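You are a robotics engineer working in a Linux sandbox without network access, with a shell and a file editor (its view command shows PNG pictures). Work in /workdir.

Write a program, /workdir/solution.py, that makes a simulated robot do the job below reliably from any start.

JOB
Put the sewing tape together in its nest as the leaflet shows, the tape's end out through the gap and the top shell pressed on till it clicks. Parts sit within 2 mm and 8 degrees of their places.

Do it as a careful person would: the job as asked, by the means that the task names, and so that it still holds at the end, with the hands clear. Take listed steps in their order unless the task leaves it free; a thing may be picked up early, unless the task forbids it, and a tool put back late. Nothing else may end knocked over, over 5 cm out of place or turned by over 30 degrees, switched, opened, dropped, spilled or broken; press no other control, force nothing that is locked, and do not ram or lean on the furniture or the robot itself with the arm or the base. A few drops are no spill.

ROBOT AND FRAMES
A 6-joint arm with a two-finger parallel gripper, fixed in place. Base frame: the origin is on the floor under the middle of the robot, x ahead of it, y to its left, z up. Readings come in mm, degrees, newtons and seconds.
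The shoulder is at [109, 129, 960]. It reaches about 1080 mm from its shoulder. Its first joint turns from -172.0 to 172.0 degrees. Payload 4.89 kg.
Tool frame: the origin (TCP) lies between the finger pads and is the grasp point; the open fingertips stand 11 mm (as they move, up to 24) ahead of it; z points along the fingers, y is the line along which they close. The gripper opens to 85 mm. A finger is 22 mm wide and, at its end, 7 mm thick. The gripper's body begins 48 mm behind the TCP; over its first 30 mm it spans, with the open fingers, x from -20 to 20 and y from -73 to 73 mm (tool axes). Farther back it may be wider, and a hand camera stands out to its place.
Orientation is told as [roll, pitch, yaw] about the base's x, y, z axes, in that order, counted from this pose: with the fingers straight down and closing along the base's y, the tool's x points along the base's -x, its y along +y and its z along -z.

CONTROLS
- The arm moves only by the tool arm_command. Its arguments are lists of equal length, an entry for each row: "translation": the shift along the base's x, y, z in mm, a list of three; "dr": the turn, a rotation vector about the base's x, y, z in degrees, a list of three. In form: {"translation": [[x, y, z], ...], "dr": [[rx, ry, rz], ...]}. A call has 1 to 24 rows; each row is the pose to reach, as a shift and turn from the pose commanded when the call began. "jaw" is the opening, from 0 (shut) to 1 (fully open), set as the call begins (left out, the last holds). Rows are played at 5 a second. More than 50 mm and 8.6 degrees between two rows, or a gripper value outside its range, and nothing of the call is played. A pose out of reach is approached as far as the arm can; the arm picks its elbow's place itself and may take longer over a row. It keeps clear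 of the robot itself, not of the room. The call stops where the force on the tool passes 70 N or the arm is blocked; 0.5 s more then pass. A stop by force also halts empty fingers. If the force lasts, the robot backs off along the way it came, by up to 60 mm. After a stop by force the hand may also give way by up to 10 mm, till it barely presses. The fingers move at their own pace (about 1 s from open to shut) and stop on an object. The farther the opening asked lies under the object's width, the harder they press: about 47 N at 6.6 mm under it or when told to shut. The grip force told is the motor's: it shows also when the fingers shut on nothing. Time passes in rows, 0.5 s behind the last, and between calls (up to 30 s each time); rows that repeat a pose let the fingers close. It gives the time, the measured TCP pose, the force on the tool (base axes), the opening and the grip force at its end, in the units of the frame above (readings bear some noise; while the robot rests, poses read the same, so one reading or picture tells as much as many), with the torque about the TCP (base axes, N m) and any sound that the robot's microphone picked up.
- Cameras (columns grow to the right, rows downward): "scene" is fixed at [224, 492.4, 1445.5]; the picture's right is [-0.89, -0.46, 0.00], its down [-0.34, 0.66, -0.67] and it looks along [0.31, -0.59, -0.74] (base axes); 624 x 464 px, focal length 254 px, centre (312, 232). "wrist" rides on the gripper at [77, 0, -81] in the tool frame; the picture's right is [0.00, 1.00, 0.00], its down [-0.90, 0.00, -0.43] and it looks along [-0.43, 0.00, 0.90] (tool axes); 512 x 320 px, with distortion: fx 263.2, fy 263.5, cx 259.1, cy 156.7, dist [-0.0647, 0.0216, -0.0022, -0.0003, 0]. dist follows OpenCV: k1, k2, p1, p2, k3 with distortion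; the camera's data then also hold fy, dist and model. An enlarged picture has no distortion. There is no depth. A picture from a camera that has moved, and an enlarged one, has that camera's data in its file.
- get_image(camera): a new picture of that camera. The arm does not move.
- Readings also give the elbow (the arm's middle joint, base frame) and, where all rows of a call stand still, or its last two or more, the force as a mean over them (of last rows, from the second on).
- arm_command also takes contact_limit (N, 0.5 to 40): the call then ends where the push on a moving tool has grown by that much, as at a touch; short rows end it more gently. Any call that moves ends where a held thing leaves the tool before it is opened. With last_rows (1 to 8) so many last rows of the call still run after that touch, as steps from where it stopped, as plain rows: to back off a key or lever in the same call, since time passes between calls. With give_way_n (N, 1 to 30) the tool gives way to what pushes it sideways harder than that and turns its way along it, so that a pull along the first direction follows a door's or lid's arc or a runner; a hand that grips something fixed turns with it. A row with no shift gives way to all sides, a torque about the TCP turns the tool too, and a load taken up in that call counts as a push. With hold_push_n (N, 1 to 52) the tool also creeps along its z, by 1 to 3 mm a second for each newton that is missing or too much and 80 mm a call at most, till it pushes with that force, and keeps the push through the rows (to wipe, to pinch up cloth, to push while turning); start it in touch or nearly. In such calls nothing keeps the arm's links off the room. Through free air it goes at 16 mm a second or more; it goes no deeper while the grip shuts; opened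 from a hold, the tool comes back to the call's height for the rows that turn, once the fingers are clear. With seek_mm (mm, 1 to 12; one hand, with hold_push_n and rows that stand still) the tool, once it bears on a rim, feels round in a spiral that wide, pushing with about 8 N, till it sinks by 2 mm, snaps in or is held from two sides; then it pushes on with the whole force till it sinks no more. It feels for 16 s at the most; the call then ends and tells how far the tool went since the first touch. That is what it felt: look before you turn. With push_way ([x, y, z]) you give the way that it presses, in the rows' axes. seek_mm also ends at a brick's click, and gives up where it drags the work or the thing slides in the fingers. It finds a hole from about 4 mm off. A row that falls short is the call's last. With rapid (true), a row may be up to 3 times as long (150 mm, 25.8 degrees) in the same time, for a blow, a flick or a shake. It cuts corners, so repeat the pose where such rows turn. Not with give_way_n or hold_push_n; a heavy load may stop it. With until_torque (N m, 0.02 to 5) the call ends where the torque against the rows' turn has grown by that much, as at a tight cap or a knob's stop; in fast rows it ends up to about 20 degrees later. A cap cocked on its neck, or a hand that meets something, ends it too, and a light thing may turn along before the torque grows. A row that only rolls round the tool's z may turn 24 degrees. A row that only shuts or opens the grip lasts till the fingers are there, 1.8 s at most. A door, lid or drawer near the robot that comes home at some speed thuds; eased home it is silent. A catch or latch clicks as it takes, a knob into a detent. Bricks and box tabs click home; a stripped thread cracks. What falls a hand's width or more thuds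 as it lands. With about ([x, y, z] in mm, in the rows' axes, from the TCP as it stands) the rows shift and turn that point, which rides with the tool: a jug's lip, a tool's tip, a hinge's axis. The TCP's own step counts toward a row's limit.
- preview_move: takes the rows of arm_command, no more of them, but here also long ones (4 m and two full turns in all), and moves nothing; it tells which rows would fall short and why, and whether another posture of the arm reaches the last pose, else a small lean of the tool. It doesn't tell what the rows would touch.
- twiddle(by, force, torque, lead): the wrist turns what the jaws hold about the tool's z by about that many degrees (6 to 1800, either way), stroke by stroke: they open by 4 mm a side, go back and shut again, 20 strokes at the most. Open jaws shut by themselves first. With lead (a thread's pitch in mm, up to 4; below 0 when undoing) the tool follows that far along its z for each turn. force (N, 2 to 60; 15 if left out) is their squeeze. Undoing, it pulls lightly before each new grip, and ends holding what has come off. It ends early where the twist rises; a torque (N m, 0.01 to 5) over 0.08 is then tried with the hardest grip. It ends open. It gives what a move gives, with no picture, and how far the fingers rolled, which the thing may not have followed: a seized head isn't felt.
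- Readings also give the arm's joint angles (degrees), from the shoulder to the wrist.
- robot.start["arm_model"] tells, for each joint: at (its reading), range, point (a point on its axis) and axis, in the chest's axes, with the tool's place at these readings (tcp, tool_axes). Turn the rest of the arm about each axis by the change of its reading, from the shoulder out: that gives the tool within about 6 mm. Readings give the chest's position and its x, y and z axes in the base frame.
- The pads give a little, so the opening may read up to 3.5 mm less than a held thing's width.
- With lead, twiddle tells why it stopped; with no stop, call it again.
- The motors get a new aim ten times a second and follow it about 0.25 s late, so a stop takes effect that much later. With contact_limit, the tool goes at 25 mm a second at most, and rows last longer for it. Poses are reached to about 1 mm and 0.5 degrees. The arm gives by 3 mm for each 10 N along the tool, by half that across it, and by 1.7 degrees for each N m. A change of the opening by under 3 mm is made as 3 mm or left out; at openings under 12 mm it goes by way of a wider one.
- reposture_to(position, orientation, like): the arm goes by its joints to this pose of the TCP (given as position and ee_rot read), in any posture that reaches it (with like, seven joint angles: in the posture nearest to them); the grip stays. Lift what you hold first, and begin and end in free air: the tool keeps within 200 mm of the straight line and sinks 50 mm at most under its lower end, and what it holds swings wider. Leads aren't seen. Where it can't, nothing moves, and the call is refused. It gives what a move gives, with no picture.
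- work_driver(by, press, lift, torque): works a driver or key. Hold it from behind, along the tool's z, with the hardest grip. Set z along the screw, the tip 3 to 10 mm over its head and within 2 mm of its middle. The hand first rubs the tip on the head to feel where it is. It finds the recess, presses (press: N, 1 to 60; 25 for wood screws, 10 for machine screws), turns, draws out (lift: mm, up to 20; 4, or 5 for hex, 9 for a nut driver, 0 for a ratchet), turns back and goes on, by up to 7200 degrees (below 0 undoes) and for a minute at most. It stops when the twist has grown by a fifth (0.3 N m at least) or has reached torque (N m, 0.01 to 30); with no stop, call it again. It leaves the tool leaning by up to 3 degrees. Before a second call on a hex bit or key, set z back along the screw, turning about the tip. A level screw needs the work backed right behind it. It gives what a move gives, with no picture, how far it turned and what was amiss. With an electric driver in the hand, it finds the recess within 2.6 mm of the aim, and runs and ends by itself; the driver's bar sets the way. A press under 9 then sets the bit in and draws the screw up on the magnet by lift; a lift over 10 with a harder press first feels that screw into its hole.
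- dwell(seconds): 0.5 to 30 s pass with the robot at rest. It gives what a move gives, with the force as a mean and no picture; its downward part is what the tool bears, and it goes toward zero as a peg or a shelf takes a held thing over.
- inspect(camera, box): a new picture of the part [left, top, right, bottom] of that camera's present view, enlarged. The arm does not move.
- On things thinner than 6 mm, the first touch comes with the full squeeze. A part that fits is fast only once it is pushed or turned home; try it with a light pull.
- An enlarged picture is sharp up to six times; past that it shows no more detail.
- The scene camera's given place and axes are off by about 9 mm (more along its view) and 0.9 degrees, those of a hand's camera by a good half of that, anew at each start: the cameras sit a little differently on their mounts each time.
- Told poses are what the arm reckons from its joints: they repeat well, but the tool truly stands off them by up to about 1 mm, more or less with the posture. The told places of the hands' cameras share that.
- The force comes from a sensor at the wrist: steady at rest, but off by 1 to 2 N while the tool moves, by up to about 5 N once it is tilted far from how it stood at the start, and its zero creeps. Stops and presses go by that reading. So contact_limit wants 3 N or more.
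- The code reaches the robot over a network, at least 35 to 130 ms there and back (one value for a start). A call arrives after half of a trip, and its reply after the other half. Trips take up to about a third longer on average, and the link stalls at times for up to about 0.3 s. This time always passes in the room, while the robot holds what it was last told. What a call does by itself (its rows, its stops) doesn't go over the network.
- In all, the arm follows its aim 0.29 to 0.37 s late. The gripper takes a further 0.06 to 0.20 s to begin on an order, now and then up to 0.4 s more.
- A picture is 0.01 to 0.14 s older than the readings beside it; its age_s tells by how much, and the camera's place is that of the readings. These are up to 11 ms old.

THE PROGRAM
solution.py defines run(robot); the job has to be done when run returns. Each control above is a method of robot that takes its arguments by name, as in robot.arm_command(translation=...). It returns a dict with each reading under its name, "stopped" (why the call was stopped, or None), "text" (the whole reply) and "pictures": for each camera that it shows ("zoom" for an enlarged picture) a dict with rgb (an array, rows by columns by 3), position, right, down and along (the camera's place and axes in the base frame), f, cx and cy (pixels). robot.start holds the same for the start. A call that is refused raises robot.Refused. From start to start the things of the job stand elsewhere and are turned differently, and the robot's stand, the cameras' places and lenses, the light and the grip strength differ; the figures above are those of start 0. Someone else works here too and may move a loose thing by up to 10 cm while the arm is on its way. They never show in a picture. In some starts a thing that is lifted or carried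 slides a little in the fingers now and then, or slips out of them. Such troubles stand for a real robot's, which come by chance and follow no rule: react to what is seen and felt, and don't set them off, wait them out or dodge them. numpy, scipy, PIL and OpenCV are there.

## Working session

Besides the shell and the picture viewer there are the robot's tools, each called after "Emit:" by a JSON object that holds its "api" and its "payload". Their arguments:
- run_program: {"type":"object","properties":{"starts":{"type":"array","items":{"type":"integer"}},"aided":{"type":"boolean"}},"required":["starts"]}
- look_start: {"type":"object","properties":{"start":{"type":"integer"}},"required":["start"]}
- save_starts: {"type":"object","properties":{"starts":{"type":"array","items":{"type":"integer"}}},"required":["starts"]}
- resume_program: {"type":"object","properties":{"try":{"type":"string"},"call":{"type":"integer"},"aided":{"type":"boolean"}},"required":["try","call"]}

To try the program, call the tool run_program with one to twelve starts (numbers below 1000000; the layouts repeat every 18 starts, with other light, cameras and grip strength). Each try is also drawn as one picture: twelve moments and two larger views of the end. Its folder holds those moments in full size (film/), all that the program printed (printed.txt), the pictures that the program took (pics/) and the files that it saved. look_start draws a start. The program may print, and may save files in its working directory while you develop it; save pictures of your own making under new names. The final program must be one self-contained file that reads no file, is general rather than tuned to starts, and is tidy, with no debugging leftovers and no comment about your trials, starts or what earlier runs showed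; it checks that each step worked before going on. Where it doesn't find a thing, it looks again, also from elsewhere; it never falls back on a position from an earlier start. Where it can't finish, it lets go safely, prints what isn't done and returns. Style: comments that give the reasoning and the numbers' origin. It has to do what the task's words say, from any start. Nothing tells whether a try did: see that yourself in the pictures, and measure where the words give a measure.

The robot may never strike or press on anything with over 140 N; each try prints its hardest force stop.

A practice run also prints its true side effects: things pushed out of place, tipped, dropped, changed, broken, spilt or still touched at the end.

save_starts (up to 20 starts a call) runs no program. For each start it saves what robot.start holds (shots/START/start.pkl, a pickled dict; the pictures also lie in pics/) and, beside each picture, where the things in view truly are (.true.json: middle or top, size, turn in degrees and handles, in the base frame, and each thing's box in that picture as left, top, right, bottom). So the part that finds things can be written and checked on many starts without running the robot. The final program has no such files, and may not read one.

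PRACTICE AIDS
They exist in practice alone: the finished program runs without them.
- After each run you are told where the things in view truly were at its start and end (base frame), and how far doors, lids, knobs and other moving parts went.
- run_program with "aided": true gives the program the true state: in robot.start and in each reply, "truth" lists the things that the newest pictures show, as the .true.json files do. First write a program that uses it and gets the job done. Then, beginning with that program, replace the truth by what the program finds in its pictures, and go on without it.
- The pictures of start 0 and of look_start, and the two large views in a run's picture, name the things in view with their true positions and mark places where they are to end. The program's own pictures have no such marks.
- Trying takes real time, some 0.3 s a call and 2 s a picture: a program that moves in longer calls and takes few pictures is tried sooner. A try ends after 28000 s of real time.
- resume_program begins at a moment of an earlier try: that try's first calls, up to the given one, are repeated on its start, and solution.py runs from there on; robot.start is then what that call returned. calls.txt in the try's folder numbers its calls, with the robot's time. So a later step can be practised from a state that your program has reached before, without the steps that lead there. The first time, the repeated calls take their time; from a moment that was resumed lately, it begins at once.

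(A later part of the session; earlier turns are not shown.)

```bash
cd /workdir && cat src/k_*.py src/l_*.py dev/hook.py dev/main.py dev/sum.py /tmp/w/show.py
```

```text
# ---------------------------------------------------------------- a button that sticks in the top shell

WEDGED_HEIGHT = 11.5    # of such a button's foot; about level with the nest's plate
FREE = TOP.radius + BUTTON.radius


class Loosener(Fitter):
    """The button may be found jammed in the top shell's rim, its flange through the wall.
    The shell is then backed against the nest's plate and the button worked out onto it."""

    def see_wedge(self):
        """Find the top shell; tells whether the button sticks in it, and notes where."""
        bench = self.bench
        self.find(TOP)
        level = pose(np.r_[bench.places[TOP][:2, 3], bench.height + WEDGED_HEIGHT])
        view = self.eye.zoom(level[:3, 3], 2 * (FREE + 12))
        shifts = level_shifts(FREE + 3, 0.8)
        # The shell's white print must not pass for the cap, so places that are mostly red are left out.
        redness = sample(view.channel('red', 2 * view.scale(level[:3, 3])),
                         view.project(BUTTON.middle(level) + shifts))
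        shifts = shifts[(np.hypot(*shifts.T[:2]) < FREE + 3) & ~(redness > 0.15)]
        frame, score = search([view], BUTTON_CAP, [level], shifts, 0.8)
        if score < FAINT:
            return False
        frame, _ = fit([view], BUTTON_CAP, frame, (1, 1, 0.3, 3, 3, 0))
        bench.places[BUTTON] = pose(frame[:3, 3])
        return apart(frame, level) < FREE - 0.3

    def is_backed(self, shell, out):
        """Whether an edge of the plate stands square before the shell in the direction out."""
        ahead = transform(inverse(self.bench.nest), shell[:3, 3] + direction(out) * (TOP.radius + 11))
        askew = abs(wrap(4 * (out - heading(self.bench.nest[:3, 0])))) / 4
        return askew < 25 and (np.abs(ahead[:2]) < PLATE_SIZE / 2).all()

    def back_shell(self, out):
        """Stand the shell at the plate's freest edge, with the button toward the plate."""
        bench = self.bench
        first = self.find(TOP)
        others = np.vstack([bench.leaflet, bench.wood] + [
            transform(bench.places[part], part.surface()) for part in bench.loose() if part not in (TOP, BUTTON)])
        turn, options = wrap(heading(bench.places[TOP][:3, 0]) - out), []
        for angle, half in zip((0, 90, 180, 270), np.tile(PLATE_SIZE / 2, 2)):
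            edge = bench.nest @ spin(angle + 180) @ pose((-half, 0, -PLATE_HEIGHT))
            room = min(np.hypot(*(others - point).T[:2]).min() for point in transform(edge, [(-28, 0, 0), (-4, 0, 0)]))
            if abs(posture(edge @ FINGERS_DOWN)[1]) < 135:
                options.append((-min(room, 55), angle, edge @ pose((-TOP.radius - 1, 0, 0)) @ spin(turn)))
        goal = min(options)[2]
        self.pick(TOP, first, self.plan_grasp, [goal])
        del bench.places[BUTTON]
        self.put_down([goal])

    def push_button(self, shell, out, radius):
        """Push a deeply set button outward with the fingertips' edge. Their other edge
        holds the shell down, or it would tip over the plate's edge."""
        arm, way = self.arm, direction(out)
        arm.grip(4.5)
        start = shell[:3, 3] + way * (radius - BUTTON.width / 2 - PAD - 1.5)
        start[2] = self.bench.height + TOP.height + fingertip(4.5) + 12
        self.travel(tool_pose(out, -4, start))
        unloaded = arm.force
        self.lower(16)

        def push(force):
            for _ in range(30):
                felt = arm.force - unloaded
                missing = force + felt @ way
                if abs(missing) < 2.5 or (arm.tool[:3, 3] - start) @ way > FREE - radius:
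                    return
                excess = felt[2] - 5 - 0.35 * abs(felt @ way)
                self.check(arm.nudge(way * np.clip(missing / 4, -3, 2) + UP * np.clip(excess / 4, -2, 2)))

        # The force stays under the arm's own stop; small twists make the button creep.
        push(60)
        for twist in (6, -12, 6):
            self.check(arm.move(arm.aim @ spin(twist), 1.0))
            push(60)
        push(5)
        self.check(arm.shift(UP * 25 - way * 2))

    def rock_button(self, button, out):
        """Grip the cap and rock and twist it, so that the shell's weight works it out."""
        arm, way, tip = self.arm, direction(out), fingertip(BUTTON.width)
        arm.grip(BUTTON.width + 8)
        grasp = tool_pose(out, 0, np.r_[button[:2, 3], self.bench.height + TOP.height + 0.3 + tip])
        self.travel(shifted(grasp, UP * 12))
        self.lower(12)
        arm.grip(0)
        arm.feel(way * 12, 4)
        rock = 12 * direction(out - 90)
        for turn, shift in ((rock, 2 * way + UP), (20 * UP, 0), (-40 * UP, 0), (20 * UP, 0), (-rock, -2 * way - UP)):
            goal = turned_about(arm.aim, transform(arm.aim, UP * (tip - 1)), turn)
            if arm.play(path(arm.aim, shifted(goal, np.zeros(3) + shift), 2.0, 2.0)):
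                break
        arm.grip(BUTTON.width + 8)
        self.check(arm.shift(UP * 15))

    def loosen(self):
        """One round of work on a button that was just seen wedged."""
        shell, button = self.bench.places[TOP], self.bench.places[BUTTON]
        out, radius = heading(button[:3, 3] - shell[:3, 3]), apart(shell, button)
        if not self.is_backed(shell, out):
            self.back_shell(out)
        elif radius < TOP.radius - 0.5:
            self.push_button(shell, out, radius)
        else:
            self.rock_button(button, out)


# ---------------------------------------------------------------- the job

NEST_ROOM = 42.0    # the tape's end and the fingers reach this far from the nest's axis
SNAP = 1.0          # the top shell sinks by this much as it clicks


class Job(Loosener):
    def persist(self, step, tries, what):
        """Repeat a step till it tells that it is done. Each try begins with an empty
        hand and a new look, whatever went wrong in the last."""
        for _ in range(tries):
            try:
                if self.held:
                    self.set_aside()
                if step():
                    return
            except Trouble as trouble:
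                print(f'{trouble}; trying again')
        raise GiveUp(f'{what} did not work')

    def take_stock(self):
        """Find all parts, so that the hand can keep clear of them. One that is missing
        now is looked for again when its turn comes."""
        for part in (TOP,) + STEPS[:-1]:
            try:
                if part is TOP:
                    self.see_wedge()
                elif part not in self.bench.places:
                    self.find(part)
            except GiveUp as trouble:
                print(trouble)

    def free_button(self):
        if self.see_wedge():
            self.loosen()
            return False
        return True

    def gap_to(self, part, frame):
        """The level distance from a loose part to the middle of a frame."""
        return np.hypot(*(transform(self.bench.places[part], part.surface()) - frame[:3, 3]).T[:2]).min()

    def advance(self):
        """Take the next part a step further; tells whether the tape is finished."""
        bench = self.bench
        part = STEPS[len(bench.seated)]
        for other in bench.loose():
            if other is not part and self.gap_to(other, bench.nest) < NEST_ROOM:
                self.move_aside(other, self.find(other))
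        first = self.find(part)
        if not self.looks_seated(part):
            if slant(bench.places[part]) > UPRIGHT or self.plan_grasp(part, self.seats(part)) is None:
                self.move_aside(part, first)
                return False
            self.pick(part, first, self.plan_grasp, self.seats(part))
            self.insert(part)
            # The next round looks at the part in its seat. The spring hardly shows there.
            if part is not SPRING:
                return False
        proud = self.feel_seated(part)
        if not -0.9 - SNAP * (part is TOP) < proud < 0.9:
            print(f'the {part.name} stands {proud:.1f} mm off its seat; fitting it anew')
            self.move_aside(part, self.find(part))
            if proud < 0:       # something is missing under it
                del bench.seated[-1:]
        elif part is not TOP or self.close():
            bench.places[part][2, 3] = self.seats(part)[0][2, 3]
            bench.seated.append(part)
        return len(bench.seated) == len(STEPS)

    def close(self):
        """Press the top shell on; tells whether it is then seen and felt to be home."""
        self.clicked = self.press() or self.clicked
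        self.find(TOP)
        return self.looks_seated(TOP) and self.feel_seated(TOP) < (0.0 if self.clicked else -0.6 * SNAP)

    def assemble(self):
        self.clicked = False
        self.explore()
        self.take_stock()
        if {TOP, BUTTON} <= set(self.bench.places) and apart(self.bench.places[TOP], self.bench.places[BUTTON]) < FREE:
            self.persist(self.free_button, 24, 'freeing the button from the top shell')
        self.persist(self.advance, 60, 'fitting the parts')

    def withdraw(self):
        """Put down what is held, and lift the hand clear."""
        try:
            if self.held:
                self.set_aside()
        except (Trouble, GiveUp) as trouble:
            print(trouble)
        if self.held:
            self.lower(self.lowest(self.arm.tool) - self.bench.height + 3, step=2.0)
            self.let_go(SLACK)
        self.arm.shift(UP * max(0.0, self.bench.height + 160 - self.lowest(self.arm.aim)))


def run(robot):
    job = Job(robot)
    try:
        job.assemble()
        print('The sewing tape is put together and its top shell has clicked.')
    except (GiveUp, Trouble, robot.Refused) as reason:
        left = ', '.join(part.name for part in STEPS if part not in job.bench.seated)
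        print(f'Stopped: {reason}. Not fitted: {left}.')
    job.withdraw()


# ======== development hook ========
import pickle, time, traceback
np.set_printoptions(precision=2, suppress=True, linewidth=200)
TN={'lower shell':'lower tape shell','spring drum':'spring drum','spool':'tape spool','brake ring':'brake ring','button spring':'button spring','rewind button':'rewind button','top shell':'top tape shell'}
SPY=[None]
def log(*a): open('log.txt','a').write(' '.join(str(round(x,2) if isinstance(x,float) else x) for x in a)+'\n')
class Spy:
    def __init__(s,r):
        s.r=r; s.start=r.start; s.Refused=r.Refused; s.T={}; s.n=0; s.cnt=0; s.upd(r.start); SPY[0]=s
    def upd(s,o):
        for t in o.get('truth',[]): s.T[t['name']]=t
    def __getattr__(s,k):
        f=getattr(s.r,k)
        def g(**kw):
            o=f(**kw); s.upd(o); s.n+=1
            if 'position' in o and k!='dwell' and k!='inspect':
                extra={a:(round(b,3) if isinstance(b,float) else b) for a,b in kw.items() if a not in('translation','dr')}
                log(f"      {s.n} t={o['time']} rows={len(kw.get('dr',[]))} {extra or ''} -> {o['position']} {o['ee_rot']} F={o['ft_force']} gap={o['finger_gap']} g={o['finger_force']} {(o['stopped'] or '')[:50]} {o.get('heard','')}")
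            return o
        return g
def vdict(view):
    d=dict(view.__dict__); d['rgb']=d['rgb'].astype('u1'); d['mask']=d['mask'].astype('f2'); return d
def fs(F): return '%s yaw %.1f slant %.1f'%(F[:3,3],heading(F[:3,0]),slant(F))
def note(tag,views,part,frame,share):
    s=SPY[0]; s.cnt+=1; t=s.T.get(TN.get(part.name)) if part else None
    log(f'[{s.n}] #{s.cnt} {tag} {part.name if part else ""}',fs(frame),'match %.2f'%share,('| true',t['centre'],t.get('foot_top_z'),t['yaw'],t['tilt']) if t else '')
    pickle.dump(dict(view=vdict(views[-1]),views=[vdict(v) for v in views[:-1]],tag=tag,part=part and part.name,frame=frame,share=share,truth=t),open(f'n{s.cnt:03d}.pkl','wb'))
def _byo(outline):
    return next((p for p in STEPS if p.outline is outline),None)
_fit=fit
def fit(views,outline,frame,*a,**k):
    F,sh=_fit(views,outline,frame,*a,**k)
    import sys; who=sys._getframe(1).f_code.co_name
    if who!='recognise': note(who,views,_byo(outline),F,sh)
    return F,sh
_rec=recognise
def recognise(views,outline,frames,*a,**k):
    F,sh=_rec(views,outline,frames,*a,**k); note('rec%d'%len(frames),views,_byo(outline),F,sh); return F,sh
def trace(cls,*names):
    for name in names:
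        if not hasattr(cls,name): continue
        def mk(f,name):
            def g(self,*a,**k):
                log(f'[{SPY[0].n}] > {name}',*[x.name for x in a if isinstance(x,Part)])
                try: r=f(self,*a,**k)
                except Trouble as e: log(f'[{SPY[0].n}] ! {name}: {e}'); raise
                if isinstance(r,(float,bool)): log(f'[{SPY[0].n}] < {name}',r)
                return r
            return g
        setattr(cls,name,mk(getattr(cls,name),name))
def save_state(job):
    s=SPY[0]; b=dict(job.bench.__dict__); b['seated']=[p.name for p in b['seated']]; b['places']={p.name:f for p,f in b['places'].items()}
    j={k:v for k,v in job.__dict__.items() if k not in('arm','eye','bench','held','overview')}
    pickle.dump(dict(bench=b,eye={k:v for k,v in job.eye.__dict__.items() if k not in('robot','arm')},job=j,held=job.held and job.held.name,aim=job.arm.aim,T=s.T,n=s.n,cnt=s.cnt),open(f'state_{s.n}.pkl','wb')); log('   state',s.n)
def load_state(robot,f,cls):
    import os
    d=pickle.load(open(f,'rb')); P={p.name:p for p in STEPS}; robot=Spy(robot)
    job=cls.__new__(cls); job.arm=Arm(robot); job.eye=Eye.__new__(Eye); job.eye.__dict__.update(d['eye'],robot=robot,arm=job.arm)
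    job.bench=Bench(); job.bench.__dict__.update(d['bench']); job.bench.seated=[P[n] for n in d['bench']['seated']]; job.bench.places={P[n]:f for n,f in d['bench']['places'].items()}
    job.__dict__.update(d['job']); job.held=P.get(d['held']); job.arm.aim=d['aim']; robot.T=d['T']; robot.n=d['n']; robot.cnt=d['cnt']; job.overview=[]
    sv=os.path.dirname(f)+'/sv.pkl'
    if os.path.exists(sv):
        for x in pickle.load(open(sv,'rb'))['views']:
            v=View.__new__(View); v.__dict__.update(x); v.rgb=v.rgb.astype('f4'); v.mask=v.mask.astype('f4'); job.overview.append(v)
    return job
def save_survey(job): pickle.dump(dict(views=[vdict(v) for v in job.overview],T=SPY[0].T,nest=job.bench.nest,height=job.bench.height,wood=job.bench.wood,leaflet=job.bench.leaflet),open('sv.pkl','wb'))
_run=run
trace(Job,'feel_height','calibrate','survey','find','pick','insert','sink','set_aside','put_down','move_aside','see_wedge','back_shell','push_button','rock_button','reach_down','feel_seated','press','close','see_hold','see_stack','confirm','looks_seated')
_adv=Job.advance
def advance(self):
    save_state(self); return _adv(self)
Job.advance=advance
_fb=Job.free_button
def free_button(self):
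    save_state(self); return _fb(self)
Job.free_button=free_button
_ts=Job.take_stock
def take_stock(self):
    save_survey(self); save_state(self); return _ts(self)
Job.take_stock=take_stock
_print=print
def print(*a): _print(f'[{SPY[0].n}]',*a); log(f'[{SPY[0].n}] PRINT',*a)
def run(robot):
    _run(Spy(robot))
    print('cpu %.0f'%time.process_time())
#!/usr/bin/env python3
# compact summary of run logs
import sys,re,glob
for r in sys.argv[1:]:
  for d in sorted(glob.glob(f'/workdir/runs/{r}*')):
    L=open(d+'/log.txt').read().split('\n'); out=[]; part=''; sinks=0
    for l in L:
        m=re.match(r'\[(\d+)\] (.*)',l)
        if not m: continue
        t=m.group(2)
        if t.startswith('> insert'): out.append(f'\n  {m.group(1)} {t[9:][-6:]}:'); sinks=0
        elif ' see_hold ' in t and t[0]=='#': out.append('hold'+re.search(r'match (\S+)',t).group(1))
        elif ' see_stack ' in t and t[0]=='#': out.append('st'+re.search(r'match (\S+)',t).group(1))
        elif ' confirm ' in t and t[0]=='#':
            c=re.search(r'match (\S+)',t).group(1)
            if out and out[-1].startswith('cf'): out[-1]='cf'+c
            else: out.append('cf'+c)
        elif t.startswith('< sink'): out.append('in' if 'True' in t else 'x')
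        elif t.startswith('< feel_seated'): out.append('proud'+t.split()[-1])
        elif t.startswith('< reach_down'): out.append('dz'+t.split()[-1])
        elif t.startswith('< press'): out.append('click' if 'True' in t else 'NOCLICK')
        elif t.startswith('> survey'): out.append('SURVEY')
        elif re.match(r'> (set_aside|back_shell|push_button|rock_button)',t): out.append(f'<{m.group(1)} '+t[2:]+'>')
        elif t.startswith('PRINT') and 'cpu' not in t: out.append(f'[{m.group(1)} {t[6:].replace("; trying again","")[:60]}]')
    print(d.split('/')[-1],' '.join(out))
exec(open('/workdir/dev/load.py').read())
# show.py run:n run:n ...   (append ! to omit the overlay)
ims=[]
for a in sys.argv[1:]:
    r,n=a.split(':'); draw=not n.endswith('!'); n=int(n.rstrip('!'))
    v,d=load(glob.glob(f'/workdir/runs/*{r}/n{n:03d}.pkl')[-1] if not r[0].isdigit() else f'/workdir/runs/{r}/n{n:03d}.pkl'); p=PARTS.get(d['part'],TOP)
    v.rgb=v.rgb*np.where(np.isnan(v.mask),.6,1)[...,None]*min(2.2,230/np.percentile(v.rgb,99.5))
    ims.append(label(crop(v,p,d['frame'],300,draw=draw and d['part'] is not None,h=max(p.span/2,15)),f"{a[-8:]} {d['tag']} {d['share']:.2f}"))
save('/workdir/pics/v1.png',tile(ims,min(len(ims),4)))
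```

```bash
cd /workdir && python3 dev/sum.py 037 | cut -c1-420; cat dev/load.py
```

```text
037_start1 SURVEY cf0.88 dz0.17 
  97  shell: hold0.94 st0.93 in proud0.23 cf0.97 dz0.2 
  125 g drum: hold1.00 st0.90 st0.90 in proud-0.21 cf0.94 dz0.19 
  153 spool: [154 the spool slipped out of the fingers] SURVEY cf0.97 dz0.17 
  190 spool: hold0.90 st0.98 st0.90 in proud0.23 cf0.66 dz0.0 
  217 e ring: hold0.88 st0.94 st0.69 in proud0.72 cf0.82 dz0.32 
  245 spring: hold0.73 st0.89 st0.66 in proud0.25 cf0.78 dz0.28 
  270 button: hold0.85 st0.89 in proud0.15 cf0.55 dz0.47 
  298  shell: hold0.71 st0.89 st0.81 in proud0.27 [328 the arm stopped: stopped in row 7: the held thing left the t] proud-0.88 [359 the arm stopped: stopped in row 10: the held thing left the ] proud-0.93 [390 the arm stopped: stopped in row 10: the held thing left the ] proud-0.93 [421 the arm stopped: stopped in row 10: the held thing left the ] proud-0.93 [452 the arm stopped: stopped in row 10: the held thing le
037_start11 SURVEY cf0.79 dz0.34 
  98  shell: hold0.94 st0.94 in proud0.05 cf0.85 dz0.16 [128 the fingers did not close on the spring drum] cf0.88 dz0.36 [140 the fingers did not close on the spring drum] cf0.88 dz0.0 
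  152 g drum: hold1.00 st0.90 st0.90 in proud-0.59 cf0.97 dz0.25 
  180 spool: hold0.92 st0.92 st0.68 in proud0.34 cf0.71 dz-0.0 
  207 e ring: [207 the brake ring cannot be fitted as it is held] <207 set_aside> cf0.91 dz0.37 
  223 e ring: hold0.99 st0.89 st0.67 in proud0.84 cf0.56 dz0.09 
  251 spring: hold0.71 st0.90 st0.57 in proud-0.15 cf0.71 dz0.57 
  277 button: hold0.75 st0.93 in proud0.25 cf0.49 dz0.36 
  305  shell: hold0.92 st0.92 st0.72 in proud0.39 [335 the arm stopped: stopped in row 7: the held thing left the t] proud-1.01 [366 the arm stopped: stopped in row 10: the held thing left the ] proud-1.01 [397 the arm stopped: stopped in row 10: the held thing left the ] proud-0.91 [428 the arm stopped: stopped in row 10: the held thing left the ] proud-1.01 [459 the arm stopped: stopped in row 10: the held thing le
037_start14 SURVEY SURVEY cf0.78 dz0.12 
  155  shell: hold0.72 st0.99 in proud-0.05 SURVEY cf0.90 dz-0.21 
  211 g drum: hold1.00 st0.92 st0.88 in proud-0.71 cf0.92 dz-0.21 
  239 spool: hold0.87 st0.97 st0.82 in proud0.04 cf0.72 dz0.0 
  266 e ring: hold0.86 st0.93 st0.65 in proud0.29 cf0.63 dz-0.09 
  294 spring: hold0.88 st0.83 st0.55 in proud-0.25 cf0.78 dz-0.03 
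  319 button: hold0.80 st0.89 in proud0.05 cf0.81 dz0.36 
  347  shell: hold0.81 st0.92 st0.86 in proud-0.21 [377 the arm stopped: stopped in row 6: the held thing left the t] proud-1.31 [408 the arm stopped: stopped in row 10: the held thing left the ] proud-1.11 NOCLICK proud-1.1 [430 The sewing tape is put together and its top shell has clicke]
037_start6 SURVEY cf0.81 dz0.29 
  97  shell: [98 the lower shell slipped out of the fingers] SURVEY cf0.88 dz0.39 
  135  shell: hold0.93 st0.93 in proud0.08 cf0.97 dz0.19 
  163 g drum: [164 the spring drum slipped out of the fingers] cf0.97 dz0.37 
  176 g drum: [177 the spring drum slipped out of the fingers] SURVEY cf0.90 dz0.39 
  216 g drum: hold0.98 st0.96 st0.97 in proud-0.4 cf0.97 dz0.37 
  244 spool: hold0.95 st0.93 st0.75 in proud0.41 cf0.56 dz-0.0 
  271 e ring: hold0.82 st0.51 st0.44 in SURVEY cf0.70 [318 the fingers met something beside the brake ring] cf0.70 dz0.28 
  330 e ring: hold0.76 st0.94 st0.68 in proud0.7 cf0.68 dz0.12 
  359 spring: hold0.64 st0.88 st0.58 in proud0.25 cf0.65 dz0.37 
  384 button: hold0.96 st0.94 in proud0.25 cf0.42 dz0.39 
  412  shell: hold0.56 [415 the top shell has slid in the fingers] <415 set_aside> cf0.84 dz0.39 
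  431  shell: hold0.85 st0.94 st0.81 in proud0.18 click proud-1.04 [466 The sewing tape is put together and its top shell has clicke]
import pickle,glob,sys,numpy as np,cv2
src=''.join(open(f).read() for f in sorted(glob.glob('/workdir/src/[a-z]_*.py')))
exec(compile(src,'src','exec'),globals())
np.set_printoptions(precision=2,suppress=True,linewidth=200)
PARTS={p.name:p for p in STEPS}
def mkview(d,margin=0.7):
    v=View.__new__(View); v.__dict__.update(d); v.rgb=v.rgb.astype('f4')
    if 'mask' not in d:
        v.mask=np.zeros(v.rgb.shape[:2],'f4')
        for c in list(transform(v.tool,box_corners(hand_boxes(v.gap)[:6]+np.array([[-margin],[margin]]))))+d.get('hidden',[]): v.hide(c)
    v.mask=v.mask.astype('f4')
    return v
def load(f):
    d=pickle.load(open(f,'rb')); return mkview(d['view']),d
def overlay(v,outline,frame,img=None,k=2,gain=1.0):
    im=(v.rgb*gain if img is None else np.repeat(((img-np.nanpercentile(img,1))/(np.nanpercentile(img,99)-np.nanpercentile(img,1))*255)[...,None],3,2)).clip(0,255).astype('u1')
    im=cv2.resize(im,None,fx=k,fy=k,interpolation=cv2.INTER_CUBIC)
    if outline is not None:
        pts,_=visible_edge(v,outline,frame); P=transform(frame,pts)
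        for u in v.project(P[v.shows(P)]): cv2.circle(im,tuple(np.round(u*k+(k-1)/2).astype(int)),1,(255,255,0),-1)
    return im
def crop(v,part,F,n=200,h=None,draw=True):
    h=(h or part.span/2)*v.scale(F[:3,3]); k=n/(2*h); u=v.project(part.middle(F))
    im=overlay(v,part.outline if draw else None,F,k=k)
    return cv2.getRectSubPix(im,(n,n),tuple(map(float,u*k)))
def tile(ims,cols):
    ims=list(ims)
    while len(ims)%cols: ims.append(ims[0]*0)
    return np.vstack([np.hstack(ims[i:i+cols]) for i in range(0,len(ims),cols)])
def label(im,t): im=np.ascontiguousarray(im); cv2.putText(im,t,(2,12),0,.4,(0,255,255),1); return im
def save(name,im): cv2.imwrite(name,im[...,::-1])
def survey(s):
    d=pickle.load(open(glob.glob(f'/workdir/runs/03[12]_start{s}/sv.pkl')[0],'rb')); return [mkview(x,7) for x in d['views']],d['T']
import json
TN={'lower shell':'lower tape shell','spring drum':'spring drum','spool':'tape spool','brake ring':'brake ring','button spring':'button spring','rewind button':'rewind button','top shell':'top tape shell'}
def truth(s):
    s%=18; T={}
    for f in glob.glob(f'/workdir/runs/00[56]_start{s}/truth.pkl'):
        d=pickle.load(open(f,'rb'))
        for k in d:
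            t=d[k] if isinstance(d,dict) else k; T.setdefault(t['name'],t)
    for f in glob.glob(f'/workdir/shots/{s}/pics/*.true.json'):
        for t in json.load(open(f))['things']: T[t['name']]=t
    T.update(survey(s+18)[1]); return T
def survey2(f):
    d=pickle.load(open(f,'rb')); vs=[mkview(x) for x in d['views']]
    for v in vs: v.hide(d['leaflet'])
    return vs,d
```

```bash
cd /workdir && awk '/> press/{f=1} f{print; n++} n>22{exit}' runs/037_start1/log.txt | cut -c1-220; echo; awk '/^\[11[0-9]\]/{f=1} f{print; n++} n>50{exit}' runs/037_start11/log.txt | cut -c1-230
```

```text
[314] > press
      315 t=530.8 rows=4  -> [710.3, 169.6, 790.1] [-0.1, 0.0, 35.1] F=[0.1, -0.4, 2.8] gap=27.1 g=0.0  
      316 t=532.4 rows=4  -> [710.5, 169.6, 790.0] [-0.1, 0.0, 35.1] F=[-0.4, -0.5, 4.9] gap=27.1 g=0.1  
      317 t=533.9 rows=4  -> [710.7, 169.6, 789.9] [-0.1, 0.0, 35.1] F=[-0.4, 0.1, 7.0] gap=27.1 g=0.2  
      318 t=535.5 rows=4  -> [710.8, 169.6, 789.8] [-0.1, 0.0, 35.1] F=[-0.9, -0.5, 9.4] gap=27.1 g=0.2  
      319 t=537.0 rows=4  -> [711.0, 169.7, 789.7] [0.0, 0.0, 35.1] F=[-1.8, -0.2, 11.5] gap=27.1 g=0.2  
      320 t=538.6 rows=4  -> [710.9, 169.7, 789.7] [-0.1, -0.2, 35.1] F=[-0.5, 0.1, 13.1] gap=27.1 g=0.7  
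      321 t=540.1 rows=4  -> [711.2, 169.7, 789.6] [0.0, 0.0, 35.1] F=[-2.8, -1.1, 15.7] gap=27.7 g=0.9  
      322 t=541.7 rows=4  -> [711.0, 169.6, 789.5] [-0.1, -0.2, 35.1] F=[-2.0, 0.1, 17.7] gap=27.7 g=1.7  
      323 t=543.3 rows=4  -> [711.0, 169.6, 789.5] [-0.1, -0.2, 35.1] F=[-1.7, -0.3, 17.7] gap=27.7 g=1.1  
      324 t=544.8 rows=4  -> [711.1, 169.6, 789.5] [-0.1, -0.2, 35.1] F=[-2.1, -0.2, 19.7] gap=27.7 g=2.3  
      325 t=546.4 rows=4  -> [711.1, 169.5, 789.4] [-0.1, -0.2, 35.1] F=[-2.6, -0.3, 21.8] gap=27.7 g=2.1  
      326 t=547.9 rows=4  -> [711.2, 169.4, 789.2] [-0.1, -0.2, 35.1] F=[-3.2, -0.6, 23.8] gap=28.1 g=3.0  
      327 t=550.2 rows=4  -> [711.4, 169.1, 788.6] [0.2, -0.1, 35.1] F=[-3.2, -0.4, 25.4] gap=24.4 g=2.9  snap
      328 t=551.9 rows=7  -> [710.3, 169.2, 797.6] [0.2, 0.1, 35.1] F=[0.1, -0.1, -0.5] gap=27.7 g=0.0 stopped in row 7: the held thing left the tool; th 
[328] ! press: the arm stopped: stopped in row 7: the held thing left the tool; the commanded pose is now the measured one
[328] ! close: the arm stopped: stopped in row 7: the held thing left the tool; the commanded pose is now the measured one
[328] PRINT the arm stopped: stopped in row 7: the held thing left the tool; the commanded pose is now the measured one; trying again
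   state 328
[328] > find top shell
      329 t=553.7 rows=5  -> [759.5, 204.0, 815.1] [0.1, 11.6, 35.1] F=[0.3, -0.6, -0.1] gap=27.7 g=0.1  
[331] #85 rec1 top shell [710.71 169.18 748.27] yaw 0.0 slant 0.3 match 0.75 ('| true', [710.0, 170.0, 757.0], [749.0, 765.0], -1.0, 0)
[331] #86 rec1 top shell [710.72 169.17 748.45] yaw -91.1 slant 0.4 match 0.75 ('| true', [710.0, 170.0, 757.0], [749.0, 765.0], -1.0, 0)

[111] #25 rec1 lower shell [759.24 120.7  741.94] yaw -0.0 slant 0.0 match 0.83 ('| true', [760.0, 124.0, 752.0], [742.0, 763.0], 0.0, 0)
[111] #26 rec1 lower shell [759.22 120.66 742.59] yaw -90.3 slant 0.0 match 0.82 ('| true', [760.0, 124.0, 752.0], [742.0, 763.0], 0.0, 0)
[111] > looks_seated lower shell
[111] > feel_seated lower shell
[111] > feel_height
      112 t=173.5 rows=2  -> [759.5, 183.0, 807.9] [0.1, 11.5, 89.8] F=[0.1, -0.4, 0.2] gap=58.1 g=0.0  
      113 t=175.4 rows=4 {'jaw': 0.518} -> [759.5, 183.0, 807.9] [0.1, 11.5, 89.8] F=[0.1, -0.2, 0.0] gap=44.0 g=0.0  
      114 t=177.2 rows=5  -> [760.3, 120.4, 780.4] [0.1, -0.2, 89.8] F=[0.1, 0.2, 0.3] gap=44.0 g=0.0  
      115 t=180.2 rows=17 {'contact_limit': 3.5} -> [760.2, 120.5, 772.8] [0.2, -0.2, 89.9] F=[0.1, 0.0, 1.5] gap=44.0 g=0.2 stopped in row 12: the force on the tool changed b 
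[115] < feel_height 750.82
[115] < feel_seated 0.05
   state 115
[115] > find spring drum
      116 t=185.8 rows=24  -> [865.3, 206.5, 794.4] [0.2, 8.0, -80.5] F=[-0.2, -0.3, 0.0] gap=44.0 g=0.0  
      117 t=188.8 rows=11  -> [908.4, 242.5, 789.2] [-0.1, 11.5, -150.0] F=[-0.3, -0.8, 0.1] gap=44.0 g=0.0  
[119] #27 rec1 spring drum [962.23 272.92 730.09] yaw -0.0 slant 0.0 match 1.00 ('| true', [962.0, 272.0, 734.0], [730.0, 738.0], 64.0, 0)
[119] #28 rec1 spring drum [962.23 272.92 729.25] yaw 0.0 slant 0.0 match 1.00 ('| true', [962.0, 272.0, 734.0], [730.0, 738.0], 64.0, 0)
[119] > looks_seated spring drum
[119] < looks_seated False
[119] > pick spring drum
      120 t=192.6 rows=5 {'jaw': 0.306} -> [908.4, 242.5, 789.2] [-0.1, 11.5, -150.0] F=[-0.1, -0.6, -0.2] gap=25.9 g=0.1  
      121 t=195.2 rows=7  -> [961.3, 271.5, 786.2] [0.1, 18.1, -119.9] F=[0.1, -0.5, -0.1] gap=25.9 g=0.0  
[121] > confirm spring drum
[123] #29 confirm spring drum [962.21 272.94 728.29] yaw -0.0 slant 0.0 match 0.32 ('| true', [962.0, 272.0, 734.0], [730.0, 738.0], 64.0, 0)
[123] #30 confirm spring drum [961.96 273.42 729.14] yaw 0.0 slant 0.2 match 0.85 ('| true', [962.0, 272.0, 734.0], [730.0, 738.0], 64.0, 0)
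      124 t=198.0 rows=2  -> [961.1, 271.4, 767.9] [0.1, 18.0, -120.0] F=[-0.1, -0.4, 0.3] gap=25.9 g=0.0  
[124] > reach_down spring drum
      125 t=200.7 rows=10 {'contact_limit': 3.5} -> [961.4, 271.3, 756.1] [0.1, 18.1, -120.0] F=[0.0, -0.3, 0.6] gap=25.9 g=0.1 stopped in row 10: the force on the tool changed b 
      126 t=202.3 rows=4  -> [961.4, 271.3, 760.9] [0.1, 18.1, -120.0] F=[-0.2, -0.4, -0.2] gap=25.9 g=0.0  
[126] < reach_down 0.16
      127 t=204.0 rows=4 {'jaw': 0.188} -> [961.2, 271.0, 762.1] [0.1, 18.1, -120.0] F=[-0.3, -0.6, 2.1] gap=15.9 g=0.7  
      128 t=205.8 rows=4 {'jaw': 0.306} -> [961.3, 271.1, 760.7] [0.1, 18.1, -120.0] F=[-0.2, -0.1, -0.5] gap=25.9 g=0.0  
[128] ! pick: the fingers did not close on the spring drum
[128] PRINT the fingers did not close on the spring drum; trying again
   state 128
[128] > find spring drum
      129 t=208.0 rows=7  -> [930.7, 218.9, 824.0] [-0.1, 11.5, -120.0] F=[0.2, 0.1, -0.3] gap=25.9 g=0.1  
[131] #31 rec1 spring drum [962.95 273.54 730.22] yaw 0.0 slant 0.0 match 0.93 ('| true', [963.0, 273.0, 734.0], [730.0, 738.0], 63.0, 0)
[131] #32 rec1 spring drum [962.95 273.55 729.83] yaw -0.0 slant 0.0 match 0.93 ('| true', [963.0, 273.0, 734.0], [730.0, 738.0], 63.0, 0)
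[131] > looks_seated spring drum
[131] < looks_seated False
[131] > pick spring drum
      132 t=211.2 rows=4 {'jaw': 0.306} -> [930.7, 219.0, 824.0] [-0.1, 11.5, -120.0] F=[0.5, -0.3, -0.3] gap=25.9 g=0.0  
      133 t=213.5 rows=5  -> [961.7, 271.8, 787.0] [-0.1, 18.0, -120.0] F=[-0.2, -1.1, -0.1] gap=25.9 g=0.0  
[133] > confirm spring drum
[135] #33 confirm spring drum [962.88 273.6  729.21] yaw 0.0 slant 0.0 match 0.85 ('| true', [963.0, 273.0, 734.0], [730.0, 738.0], 63.0, 0)
[135] #34 confirm spring drum [962.88 273.85 729.81] yaw 0.0 slant 0.2 match 0.88 ('| true', [963.0, 273.0, 734.0], [730.0, 738.0], 63.0, 0)
      136 t=216.3 rows=2  -> [962.1, 271.6, 768.1] [-0.1, 18.0, -120.1] F=[0.0, -0.6, -0.2] gap=25.9 g=0.0  
[136] > reach_down spring drum
      137 t=219.3 rows=10 {'contact_limit': 3.5} -> [962.1, 271.6, 756.3] [-0.1, 18.0, -120.0] F=[-0.1, 0.1, 0.5] gap=25.9 g=0.1 stopped in row 10: the force on the tool changed b 
      138 t=220.8 rows=4  -> [962.1, 271.5, 760.3] [-0.1, 18.0, -120.1] F=[-0.2, 0.4, -0.6] gap=25.9 g=0.0  
```

```bash
cd /workdir && awk '/^\[25[0-9]\]/{f=1} f{print; n++} n>75{exit}' runs/037_start6/log.txt | cut -c1-200 | grep -v '^\[[0-9]*\] [<>] \(looks\|feel_h\)' | awk 'NR>8'
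```

```text
[256] #63 rec1 spool [760.87 269.29 746.35] yaw -0.0 slant 0.3 match 0.89 ('| true', [760.0, 262.0, 751.0], [744.0, 758.0], -1.0, 0)
[256] #64 rec1 spool [760.89 269.31 746.4 ] yaw -89.6 slant 0.2 match 0.87 ('| true', [760.0, 262.0, 751.0], [744.0, 758.0], -1.0, 0)
[256] > feel_seated spool
      257 t=423.7 rows=2  -> [788.8, 220.0, 810.4] [0.1, 11.4, -59.7] F=[0.5, -1.0, 0.5] gap=49.3 g=0.0  
      258 t=425.9 rows=5 {'jaw': 0.353} -> [788.8, 220.0, 810.4] [0.1, 11.4, -59.7] F=[0.4, -0.8, 0.5] gap=30.1 g=0.0  
      259 t=427.8 rows=5  -> [760.8, 269.8, 799.5] [-0.1, 0.1, -59.7] F=[0.9, -1.0, 0.6] gap=30.1 g=0.0  
      260 t=431.2 rows=22 {'contact_limit': 3.5} -> [760.4, 270.3, 778.7] [-0.1, 0.1, -59.7] F=[1.1, -1.0, 2.0] gap=30.1 g=0.2 stopped in row 14: the force on the tool changed b 
[260] < feel_seated 0.41
   state 260
[260] > find brake ring
      261 t=434.0 rows=10  -> [959.2, 277.4, 799.3] [-0.1, 11.4, -105.1] F=[1.0, -1.0, -0.3] gap=30.1 g=0.2  
[263] #65 rec1 brake ring [974.32 331.7  750.18] yaw -0.0 slant 0.1 match 0.90 ('| true', [974.0, 332.0, 751.0], [749.0, 753.0], -12.0, 0)
[263] #66 rec1 brake ring [974.32 331.7  750.05] yaw -0.0 slant 0.1 match 0.88 ('| true', [974.0, 332.0, 751.0], [749.0, 753.0], -12.0, 0)
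[263] > pick brake ring
      264 t=437.7 rows=4 {'jaw': 0.487} -> [959.2, 277.4, 799.5] [-0.1, 11.4, -105.0] F=[0.7, -0.7, -0.2] gap=41.3 g=0.0  
      265 t=439.9 rows=6  -> [973.4, 330.4, 801.3] [0.0, 18.0, -125.1] F=[0.6, -1.5, 0.3] gap=41.3 g=0.2  
[265] > confirm brake ring
[267] #67 confirm brake ring [974.33 331.67 750.  ] yaw -0.0 slant 0.0 match 0.59 ('| true', [974.0, 332.0, 751.0], [749.0, 753.0], -12.0, 0)
[267] #68 confirm brake ring [974.29 331.51 749.44] yaw -0.0 slant 0.2 match 0.56 ('| true', [974.0, 332.0, 751.0], [749.0, 753.0], -12.0, 0)
      268 t=442.9 rows=2  -> [973.6, 330.2, 782.8] [0.0, 18.0, -125.0] F=[1.5, -0.5, 0.1] gap=41.3 g=0.1  
[268] > reach_down brake ring
      269 t=444.9 rows=6 {'contact_limit': 3.5} -> [973.1, 330.3, 773.8] [0.0, 18.0, -125.0] F=[1.0, -0.9, 0.8] gap=41.3 g=0.1  
[269] < reach_down -0.0
      270 t=446.9 rows=4 {'jaw': 0.369} -> [973.1, 330.3, 774.0] [0.0, 18.0, -125.1] F=[1.1, -0.6, 1.2] gap=35.2 g=20.0  
      271 t=449.1 rows=7  -> [973.4, 330.4, 789.0] [0.0, 18.0, -125.0] F=[1.6, -1.4, 0.5] gap=35.2 g=19.7  
[271] > insert brake ring
      272 t=452.2 rows=24  -> [901.6, 325.8, 796.7] [0.4, 18.0, -54.8] F=[2.2, -1.1, 0.1] gap=35.2 g=19.5  
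      273 t=453.5 rows=6  -> [888.1, 325.0, 796.3] [0.7, 17.7, -43.5] F=[2.1, -1.2, 0.0] gap=35.2 g=19.3  
[273] > see_hold
[275] #69 see_hold brake ring [887.17 326.15 772.13] yaw 81.3 slant 1.0 match 0.82 ('| true', [887.0, 326.0, 774.0], [771.0, 776.0], 70.0, 1)
[275] > see_stack
[277] #70 see_stack lower shell [761.23 269.44 741.97] yaw -89.9 slant 0.0 match 0.51 ('| true', [761.0, 274.0, 752.0], [742.0, 763.0], 0.0, 0)
[277] #71 see_stack spool [761.66 269.58 744.01] yaw -89.9 slant 0.3 match 0.44 ('| true', [760.0, 262.0, 751.0], [744.0, 758.0], -1.0, 0)
      278 t=458.2 rows=6  -> [884.7, 276.3, 791.0] [0.7, 17.7, -43.5] F=[1.2, -1.0, 0.2] gap=35.2 g=19.5  
[278] > sink
      279 t=461.4 rows=12 {'contact_limit': 3.5} -> [884.8, 276.7, 779.2] [0.6, 17.7, -43.5] F=[1.6, -0.3, 0.5] gap=35.2 g=19.9  
[279] < sink True
      280 t=463.2 rows=4 {'jaw': 0.458} -> [884.8, 276.7, 779.3] [0.6, 17.7, -43.5] F=[1.4, -0.5, 0.6] gap=39.7 g=0.0  
      281 t=465.1 rows=5  -> [884.8, 276.7, 795.6] [0.6, 17.7, -43.5] F=[1.5, -1.0, 0.0] gap=39.7 g=0.0  
   state 281
[281] > find brake ring
      282 t=468.1 rows=11  -> [951.6, 230.6, 804.2] [4.5, 12.9, -97.8] F=[1.2, -0.6, 0.6] gap=39.7 g=0.1  
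[284] #72 rec1 brake ring [884.   277.91 742.33] yaw -0.0 slant 0.2 match 0.52 ('| true', [884.0, 278.0, 744.0], [742.0, 746.0], 72.0, 0)
[284] #73 rec1 brake ring [887.89 278.17 754.17] yaw 81.3 slant 0.2 match 0.30 ('| true', [884.0, 278.0, 744.0], [742.0, 746.0], 72.0, 0)
[284] #74 rec48 brake ring [883.11 277.84 743.38] yaw -3.7 slant 40.9 match 0.50 ('| true', [884.0, 278.0, 744.0], [742.0, 746.0], 72.0, 0)
      285 t=472.0 rows=7  -> [915.5, 301.2, 812.5] [9.3, 2.0, -127.1] F=[0.6, -0.6, 1.1] gap=39.7 g=0.0  
[287] #75 rec1 brake ring [884.01 277.95 742.07] yaw -0.0 slant 0.2 match 0.51 ('| true', [884.0, 278.0, 744.0], [742.0, 746.0], 72.0, 0)
[287] #76 rec1 brake ring [882.24 278.01 740.39] yaw -3.5 slant 45.7 match 0.07 ('| true', [884.0, 278.0, 744.0], [742.0, 746.0], 72.0, 0)
[287] > survey
      288 t=479.1 rows=24  -> [806.2, 292.4, 869.0] [4.8, 8.5, 54.6] F=[1.4, -0.8, 1.2] gap=39.7 g=0.0  
      289 t=482.7 rows=14  -> [749.8, 288.0, 898.0] [2.7, 11.9, 149.2] F=[0.7, -0.1, 0.8] gap=39.7 g=0.0  
      296 t=488.7 rows=6  -> [840.6, 287.6, 897.5] [1.9, 11.7, 154.6] F=[0.4, 0.0, 0.8] gap=39.7 g=0.0  
      303 t=494.6 rows=6  -> [933.5, 287.3, 898.2] [1.4, 11.4, 158.8] F=[-0.2, -0.9, 0.7] gap=39.7 g=0.1  
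      310 t=500.9 rows=7  -> [840.6, 299.5, 820.7] [1.2, 11.4, 149.5] F=[0.3, -0.3, 0.7] gap=39.7 g=0.1  
[312] #77 rec1 brake ring [884.04 278.41 742.72] yaw 0.0 slant 0.2 match 0.89 ('| true', [884.0, 278.0, 744.0], [742.0, 746.0], 72.0, 0)
[312] #78 rec1 brake ring [884.1  279.1  737.24] yaw 0.0 slant 0.1 match 0.34 ('| true', [884.0, 278.0, 744.0], [742.0, 746.0], 72.0, 0)
[312] > pick brake ring
      313 t=504.3 rows=4 {'jaw': 0.487} -> [840.6, 299.5, 820.7] [1.3, 11.4, 149.5] F=[0.3, -0.6, 0.3] gap=42.2 g=0.0  
      314 t=506.5 rows=5  -> [889.1, 278.5, 791.1] [1.6, 0.1, 145.0] F=[0.5, 0.2, 0.3] gap=42.2 g=0.1  
[314] > confirm brake ring
[316] #79 confirm brake ring [884.05 278.38 742.01] yaw 0.0 slant 0.0 match 0.53 ('| true', [884.0, 278.0, 744.0], [742.0, 746.0], 72.0, 0)
```

```bash
cd /workdir && awk '/^\[3(09|1[0-9])\]/{f=1} f{print; n++} n>22{exit}' runs/037_start6/log.txt | cut -c1-200;  grep -n "SURVEY\|> survey\|> find\|rec[0-9]" runs/037_start14/log.txt | sed -n 8,60p | cut -c1-170
```

```text
[312] #77 rec1 brake ring [884.04 278.41 742.72] yaw 0.0 slant 0.2 match 0.89 ('| true', [884.0, 278.0, 744.0], [742.0, 746.0], 72.0, 0)
[312] #78 rec1 brake ring [884.1  279.1  737.24] yaw 0.0 slant 0.1 match 0.34 ('| true', [884.0, 278.0, 744.0], [742.0, 746.0], 72.0, 0)
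[312] > looks_seated brake ring
[312] < looks_seated False
[312] > pick brake ring
      313 t=504.3 rows=4 {'jaw': 0.487} -> [840.6, 299.5, 820.7] [1.3, 11.4, 149.5] F=[0.3, -0.6, 0.3] gap=42.2 g=0.0  
      314 t=506.5 rows=5  -> [889.1, 278.5, 791.1] [1.6, 0.1, 145.0] F=[0.5, 0.2, 0.3] gap=42.2 g=0.1  
[314] > confirm brake ring
[316] #79 confirm brake ring [884.05 278.38 742.01] yaw 0.0 slant 0.0 match 0.53 ('| true', [884.0, 278.0, 744.0], [742.0, 746.0], 72.0, 0)
[316] #80 confirm brake ring [884.27 278.19 742.21] yaw 0.0 slant 0.9 match 0.70 ('| true', [884.0, 278.0, 744.0], [742.0, 746.0], 72.0, 0)
      317 t=509.6 rows=2  -> [887.4, 278.4, 772.4] [1.4, 0.1, 141.2] F=[0.4, -0.6, 0.5] gap=42.2 g=0.1  
[317] > reach_down brake ring
      318 t=511.5 rows=7 {'contact_limit': 3.5} -> [887.4, 278.4, 766.7] [1.5, 0.1, 141.3] F=[0.6, -0.4, 1.2] gap=42.2 g=0.1 stopped in row 7: the force on the tool changed by 
[318] ! reach_down: the fingers met something beside the brake ring
[318] ! pick: the fingers met something beside the brake ring
[318] PRINT the fingers met something beside the brake ring; trying again
   state 318
[318] > find brake ring
      319 t=513.6 rows=6  -> [842.7, 314.0, 792.2] [0.3, 11.4, 138.5] F=[0.6, -0.5, 1.1] gap=42.2 g=0.0  
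[321] #81 rec1 brake ring [884.08 278.43 742.57] yaw 0.0 slant 0.1 match 0.91 ('| true', [884.0, 278.0, 744.0], [742.0, 746.0], 72.0, 0)
[321] #82 rec1 brake ring [884.09 278.44 742.59] yaw 0.0 slant 0.1 match 0.91 ('| true', [884.0, 278.0, 744.0], [742.0, 746.0], 72.0, 0)
[321] > looks_seated brake ring
[321] < looks_seated False
34:[65] #6 rec1 top shell [669.89 273.77 735.54] yaw 0.0 slant 0.1 match 0.16 ('| true', [669.0, 274.0, 738.0], [730.0, 746.0], 23.0, 0)
36:[67] > find lower shell
38:[70] #7 rec1 lower shell [704.74  28.94 730.89] yaw 0.0 slant 0.0 match 0.90 ('| true', [701.0, 27.0, 740.0], [730.0, 751.0], 111.0, 0)
39:[70] #8 rec1 lower shell [704.29  29.74 735.72] yaw -0.0 slant 0.0 match 0.24 ('| true', [701.0, 27.0, 740.0], [730.0, 751.0], 111.0, 0)
40:[70] > find spring drum
42:[73] #9 rec1 spring drum [756.76 215.93 749.55] yaw 0.0 slant 0.0 match 0.36 ('| true', [569.0, 122.0, 734.0], [730.0, 738.0], -97.0, 0)
43:[73] #10 rec1 spring drum [757.57 214.33 735.94] yaw -0.0 slant 0.0 match 0.23 ('| true', [569.0, 122.0, 734.0], [730.0, 738.0], -97.0, 0)
44:[73] #11 rec72 spring drum [742.22 220.27 730.92] yaw 26.7 slant 87.4 match 0.65 ('| true', [569.0, 122.0, 734.0], [730.0, 738.0], -97.0, 0)
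46:[76] #12 rec1 spring drum [756.75 215.93 748.76] yaw -0.0 slant 0.1 match 0.19 ('| true', [569.0, 122.0, 734.0], [730.0, 738.0], -97.0, 0)
47:[76] #13 rec1 spring drum [741.4  220.58 723.78] yaw 4.4 slant 89.0 match 0.58 ('| true', [569.0, 122.0, 734.0], [730.0, 738.0], -97.0, 0)
48:[76] > find spool
50:[79] #14 rec1 spool [606.73 268.47 761.37] yaw -0.0 slant 0.1 match 0.06 ('| true', [532.0, 182.0, 737.0], [730.0, 744.0], -8.0, 0)
51:[79] #15 rec1 spool [592.82 269.45 737.55] yaw -0.0 slant 0.1 match 0.03 ('| true', [532.0, 182.0, 737.0], [730.0, 744.0], -8.0, 0)
52:[79] #16 rec48 spool [610.87 270.36 754.69] yaw -178.3 slant 26.3 match 0.08 ('| true', [532.0, 182.0, 737.0], [730.0, 744.0], -8.0, 0)
54:[82] #17 rec1 spool [925.15 197.39 729.37] yaw -0.0 slant 0.0 match 0.19 ('| true', [532.0, 182.0, 737.0], [730.0, 744.0], -8.0, 0)
55:[82] #18 rec1 spool [923.77 198.2  737.19] yaw 0.0 slant 0.1 match 0.18 ('| true', [532.0, 182.0, 737.0], [730.0, 744.0], -8.0, 0)
56:[82] #19 rec48 spool [925.71 194.28 741.52] yaw 164.8 slant 24.9 match 0.28 ('| true', [532.0, 182.0, 737.0], [730.0, 744.0], -8.0, 0)
58:[85] #20 rec1 spool [665.96 210.4  740.09] yaw -0.0 slant 0.1 match 0.37 ('| true', [532.0, 182.0, 737.0], [730.0, 744.0], -8.0, 0)
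59:[85] #21 rec1 spool [660.76 223.69 735.9 ] yaw -0.0 slant 0.0 match 0.26 ('| true', [532.0, 182.0, 737.0], [730.0, 744.0], -8.0, 0)
60:[85] #22 rec48 spool [666.78 207.17 737.04] yaw 121.0 slant 13.2 match 0.35 ('| true', [532.0, 182.0, 737.0], [730.0, 744.0], -8.0, 0)
62:[88] #23 rec1 spool [751.16 131.62 735.88] yaw 0.0 slant 0.1 match 0.23 ('| true', [532.0, 182.0, 737.0], [730.0, 744.0], -8.0, 0)
63:[88] #24 rec1 spool [751.08 131.68 735.83] yaw -0.0 slant 0.1 match 0.23 ('| true', [532.0, 182.0, 737.0], [730.0, 744.0], -8.0, 0)
64:[88] #25 rec48 spool [741.58 144.69 761.92] yaw 133.4 slant 23.9 match 0.30 ('| true', [532.0, 182.0, 737.0], [730.0, 744.0], -8.0, 0)
65:[88] > survey
74:[134] #26 rec1 spool [533.93 190.7  730.75] yaw -0.0 slant 0.1 match 0.94 ('| true', [532.0, 182.0, 737.0], [730.0, 744.0], -8.0, 0)
75:[134] #27 rec1 spool [533.96 190.67 735.61] yaw -0.0 slant 0.1 match 0.47 ('| true', [532.0, 182.0, 737.0], [730.0, 744.0], -8.0, 0)
76:[134] > find brake ring
78:[137] #28 rec1 brake ring [919.87 186.36 750.87] yaw 0.0 slant 0.1 match 0.92 ('| true', [919.0, 185.0, 751.0], [749.0, 753.0], 11.0, 0)
79:[137] #29 rec1 brake ring [921.31 185.95 737.58] yaw 0.0 slant 0.0 match 0.19 ('| true', [919.0, 185.0, 751.0], [749.0, 753.0], 11.0, 0)
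80:[137] > find button spring
82:[140] #30 rec1 button spring [778.31 100.83 732.86] yaw 60.0 slant 0.1 match 1.00 ('| true', [778.0, 100.0, 733.0], [730.0, 737.0], 124.0, 0)
83:[140] #31 rec1 button spring [778.31 100.8  735.83] yaw -120.0 slant 0.1 match 1.00 ('| true', [778.0, 100.0, 733.0], [730.0, 737.0], 124.0, 0)
84:[140] > find rewind button
86:[143] #32 rec1 rewind button [569.31   7.25 730.03] yaw -0.0 slant 0.2 match 0.93 ('| true', [568.0, 6.0, 735.0], [730.0, 739.0], 97.0, 0)
87:[143] #33 rec1 rewind button [569.43   7.26 735.33] yaw 0.0 slant 0.1 match 0.85 ('| true', [568.0, 6.0, 735.0], [730.0, 739.0], 97.0, 0)
89:[143] > find lower shell
91:[146] #34 rec1 lower shell [705.01  29.86 730.9 ] yaw -0.0 slant 0.0 match 0.90 ('| true', [701.0, 27.0, 740.0], [730.0, 751.0], 111.0, 0)
92:[146] #35 rec1 lower shell [705.    29.89 730.48] yaw 21.7 slant 0.0 match 0.88 ('| true', [701.0, 27.0, 740.0], [730.0, 751.0], 111.0, 0)
121:[164] > find lower shell
123:[167] #40 rec1 lower shell [709.6  171.18 742.97] yaw 0.0 slant 0.0 match 0.81 ('| true', [710.0, 174.0, 752.0], [742.0, 763.0], 0.0, 0)
124:[167] #41 rec1 lower shell [709.61 171.17 742.89] yaw -89.4 slant 0.0 match 0.79 ('| true', [710.0, 174.0, 752.0], [742.0, 763.0], 0.0, 0)
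135:[171] > find spring drum
137:[174] #42 rec1 spring drum [758.71 209.72 738.37] yaw -0.0 slant 0.0 match 0.29 ('| true', [569.0, 122.0, 734.0], [730.0, 738.0], -97.0, 0)
138:[174] #43 rec1 spring drum [739.94 223.07 724.57] yaw 4.4 slant 0.0 match 0.07 ('| true', [569.0, 122.0, 734.0], [730.0, 738.0], -97.0, 0)
139:[174] #44 rec72 spring drum [732.83 228.96 761.47] yaw 177.1 slant 90.3 match 0.67 ('| true', [569.0, 122.0, 734.0], [730.0, 738.0], -97.0, 0)
141:[177] #45 rec1 spring drum [758.12 210.63 747.58] yaw 0.0 slant 0.5 match 0.12 ('| true', [569.0, 122.0, 734.0], [730.0, 738.0], -97.0, 0)
142:[177] #46 rec1 spring drum [732.14 228.94 765.96] yaw 179.5 slant 90.2 match 0.06 ('| true', [569.0, 122.0, 734.0], [730.0, 738.0], -97.0, 0)
143:[177] > survey
149:[202] #47 rec1 spring drum [570.24 123.88 732.11] yaw 0.0 slant 0.0 match 0.96 ('| true', [569.0, 122.0, 734.0], [730.0, 738.0], -97.0, 0)
150:[202] #48 rec1 spring drum [570.28 123.99 735.49] yaw -0.0 slant 0.0 match 0.94 ('| true', [569.0, 122.0, 734.0], [730.0, 738.0], -97.0, 0)
180:[220] > find spring drum
182:[223] #54 rec1 spring drum [710.21 170.62 745.52] yaw -0.0 slant 0.0 match 0.97 ('| true', [710.0, 170.0, 748.0], [744.0, 752.0], 114.0, 0)
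183:[223] #55 rec1 spring drum [710.21 170.63 743.89] yaw -149.3 slant 0.0 match 0.96 ('| true', [710.0, 170.0, 748.0], [744.0, 752.0], 114.0, 0)
```

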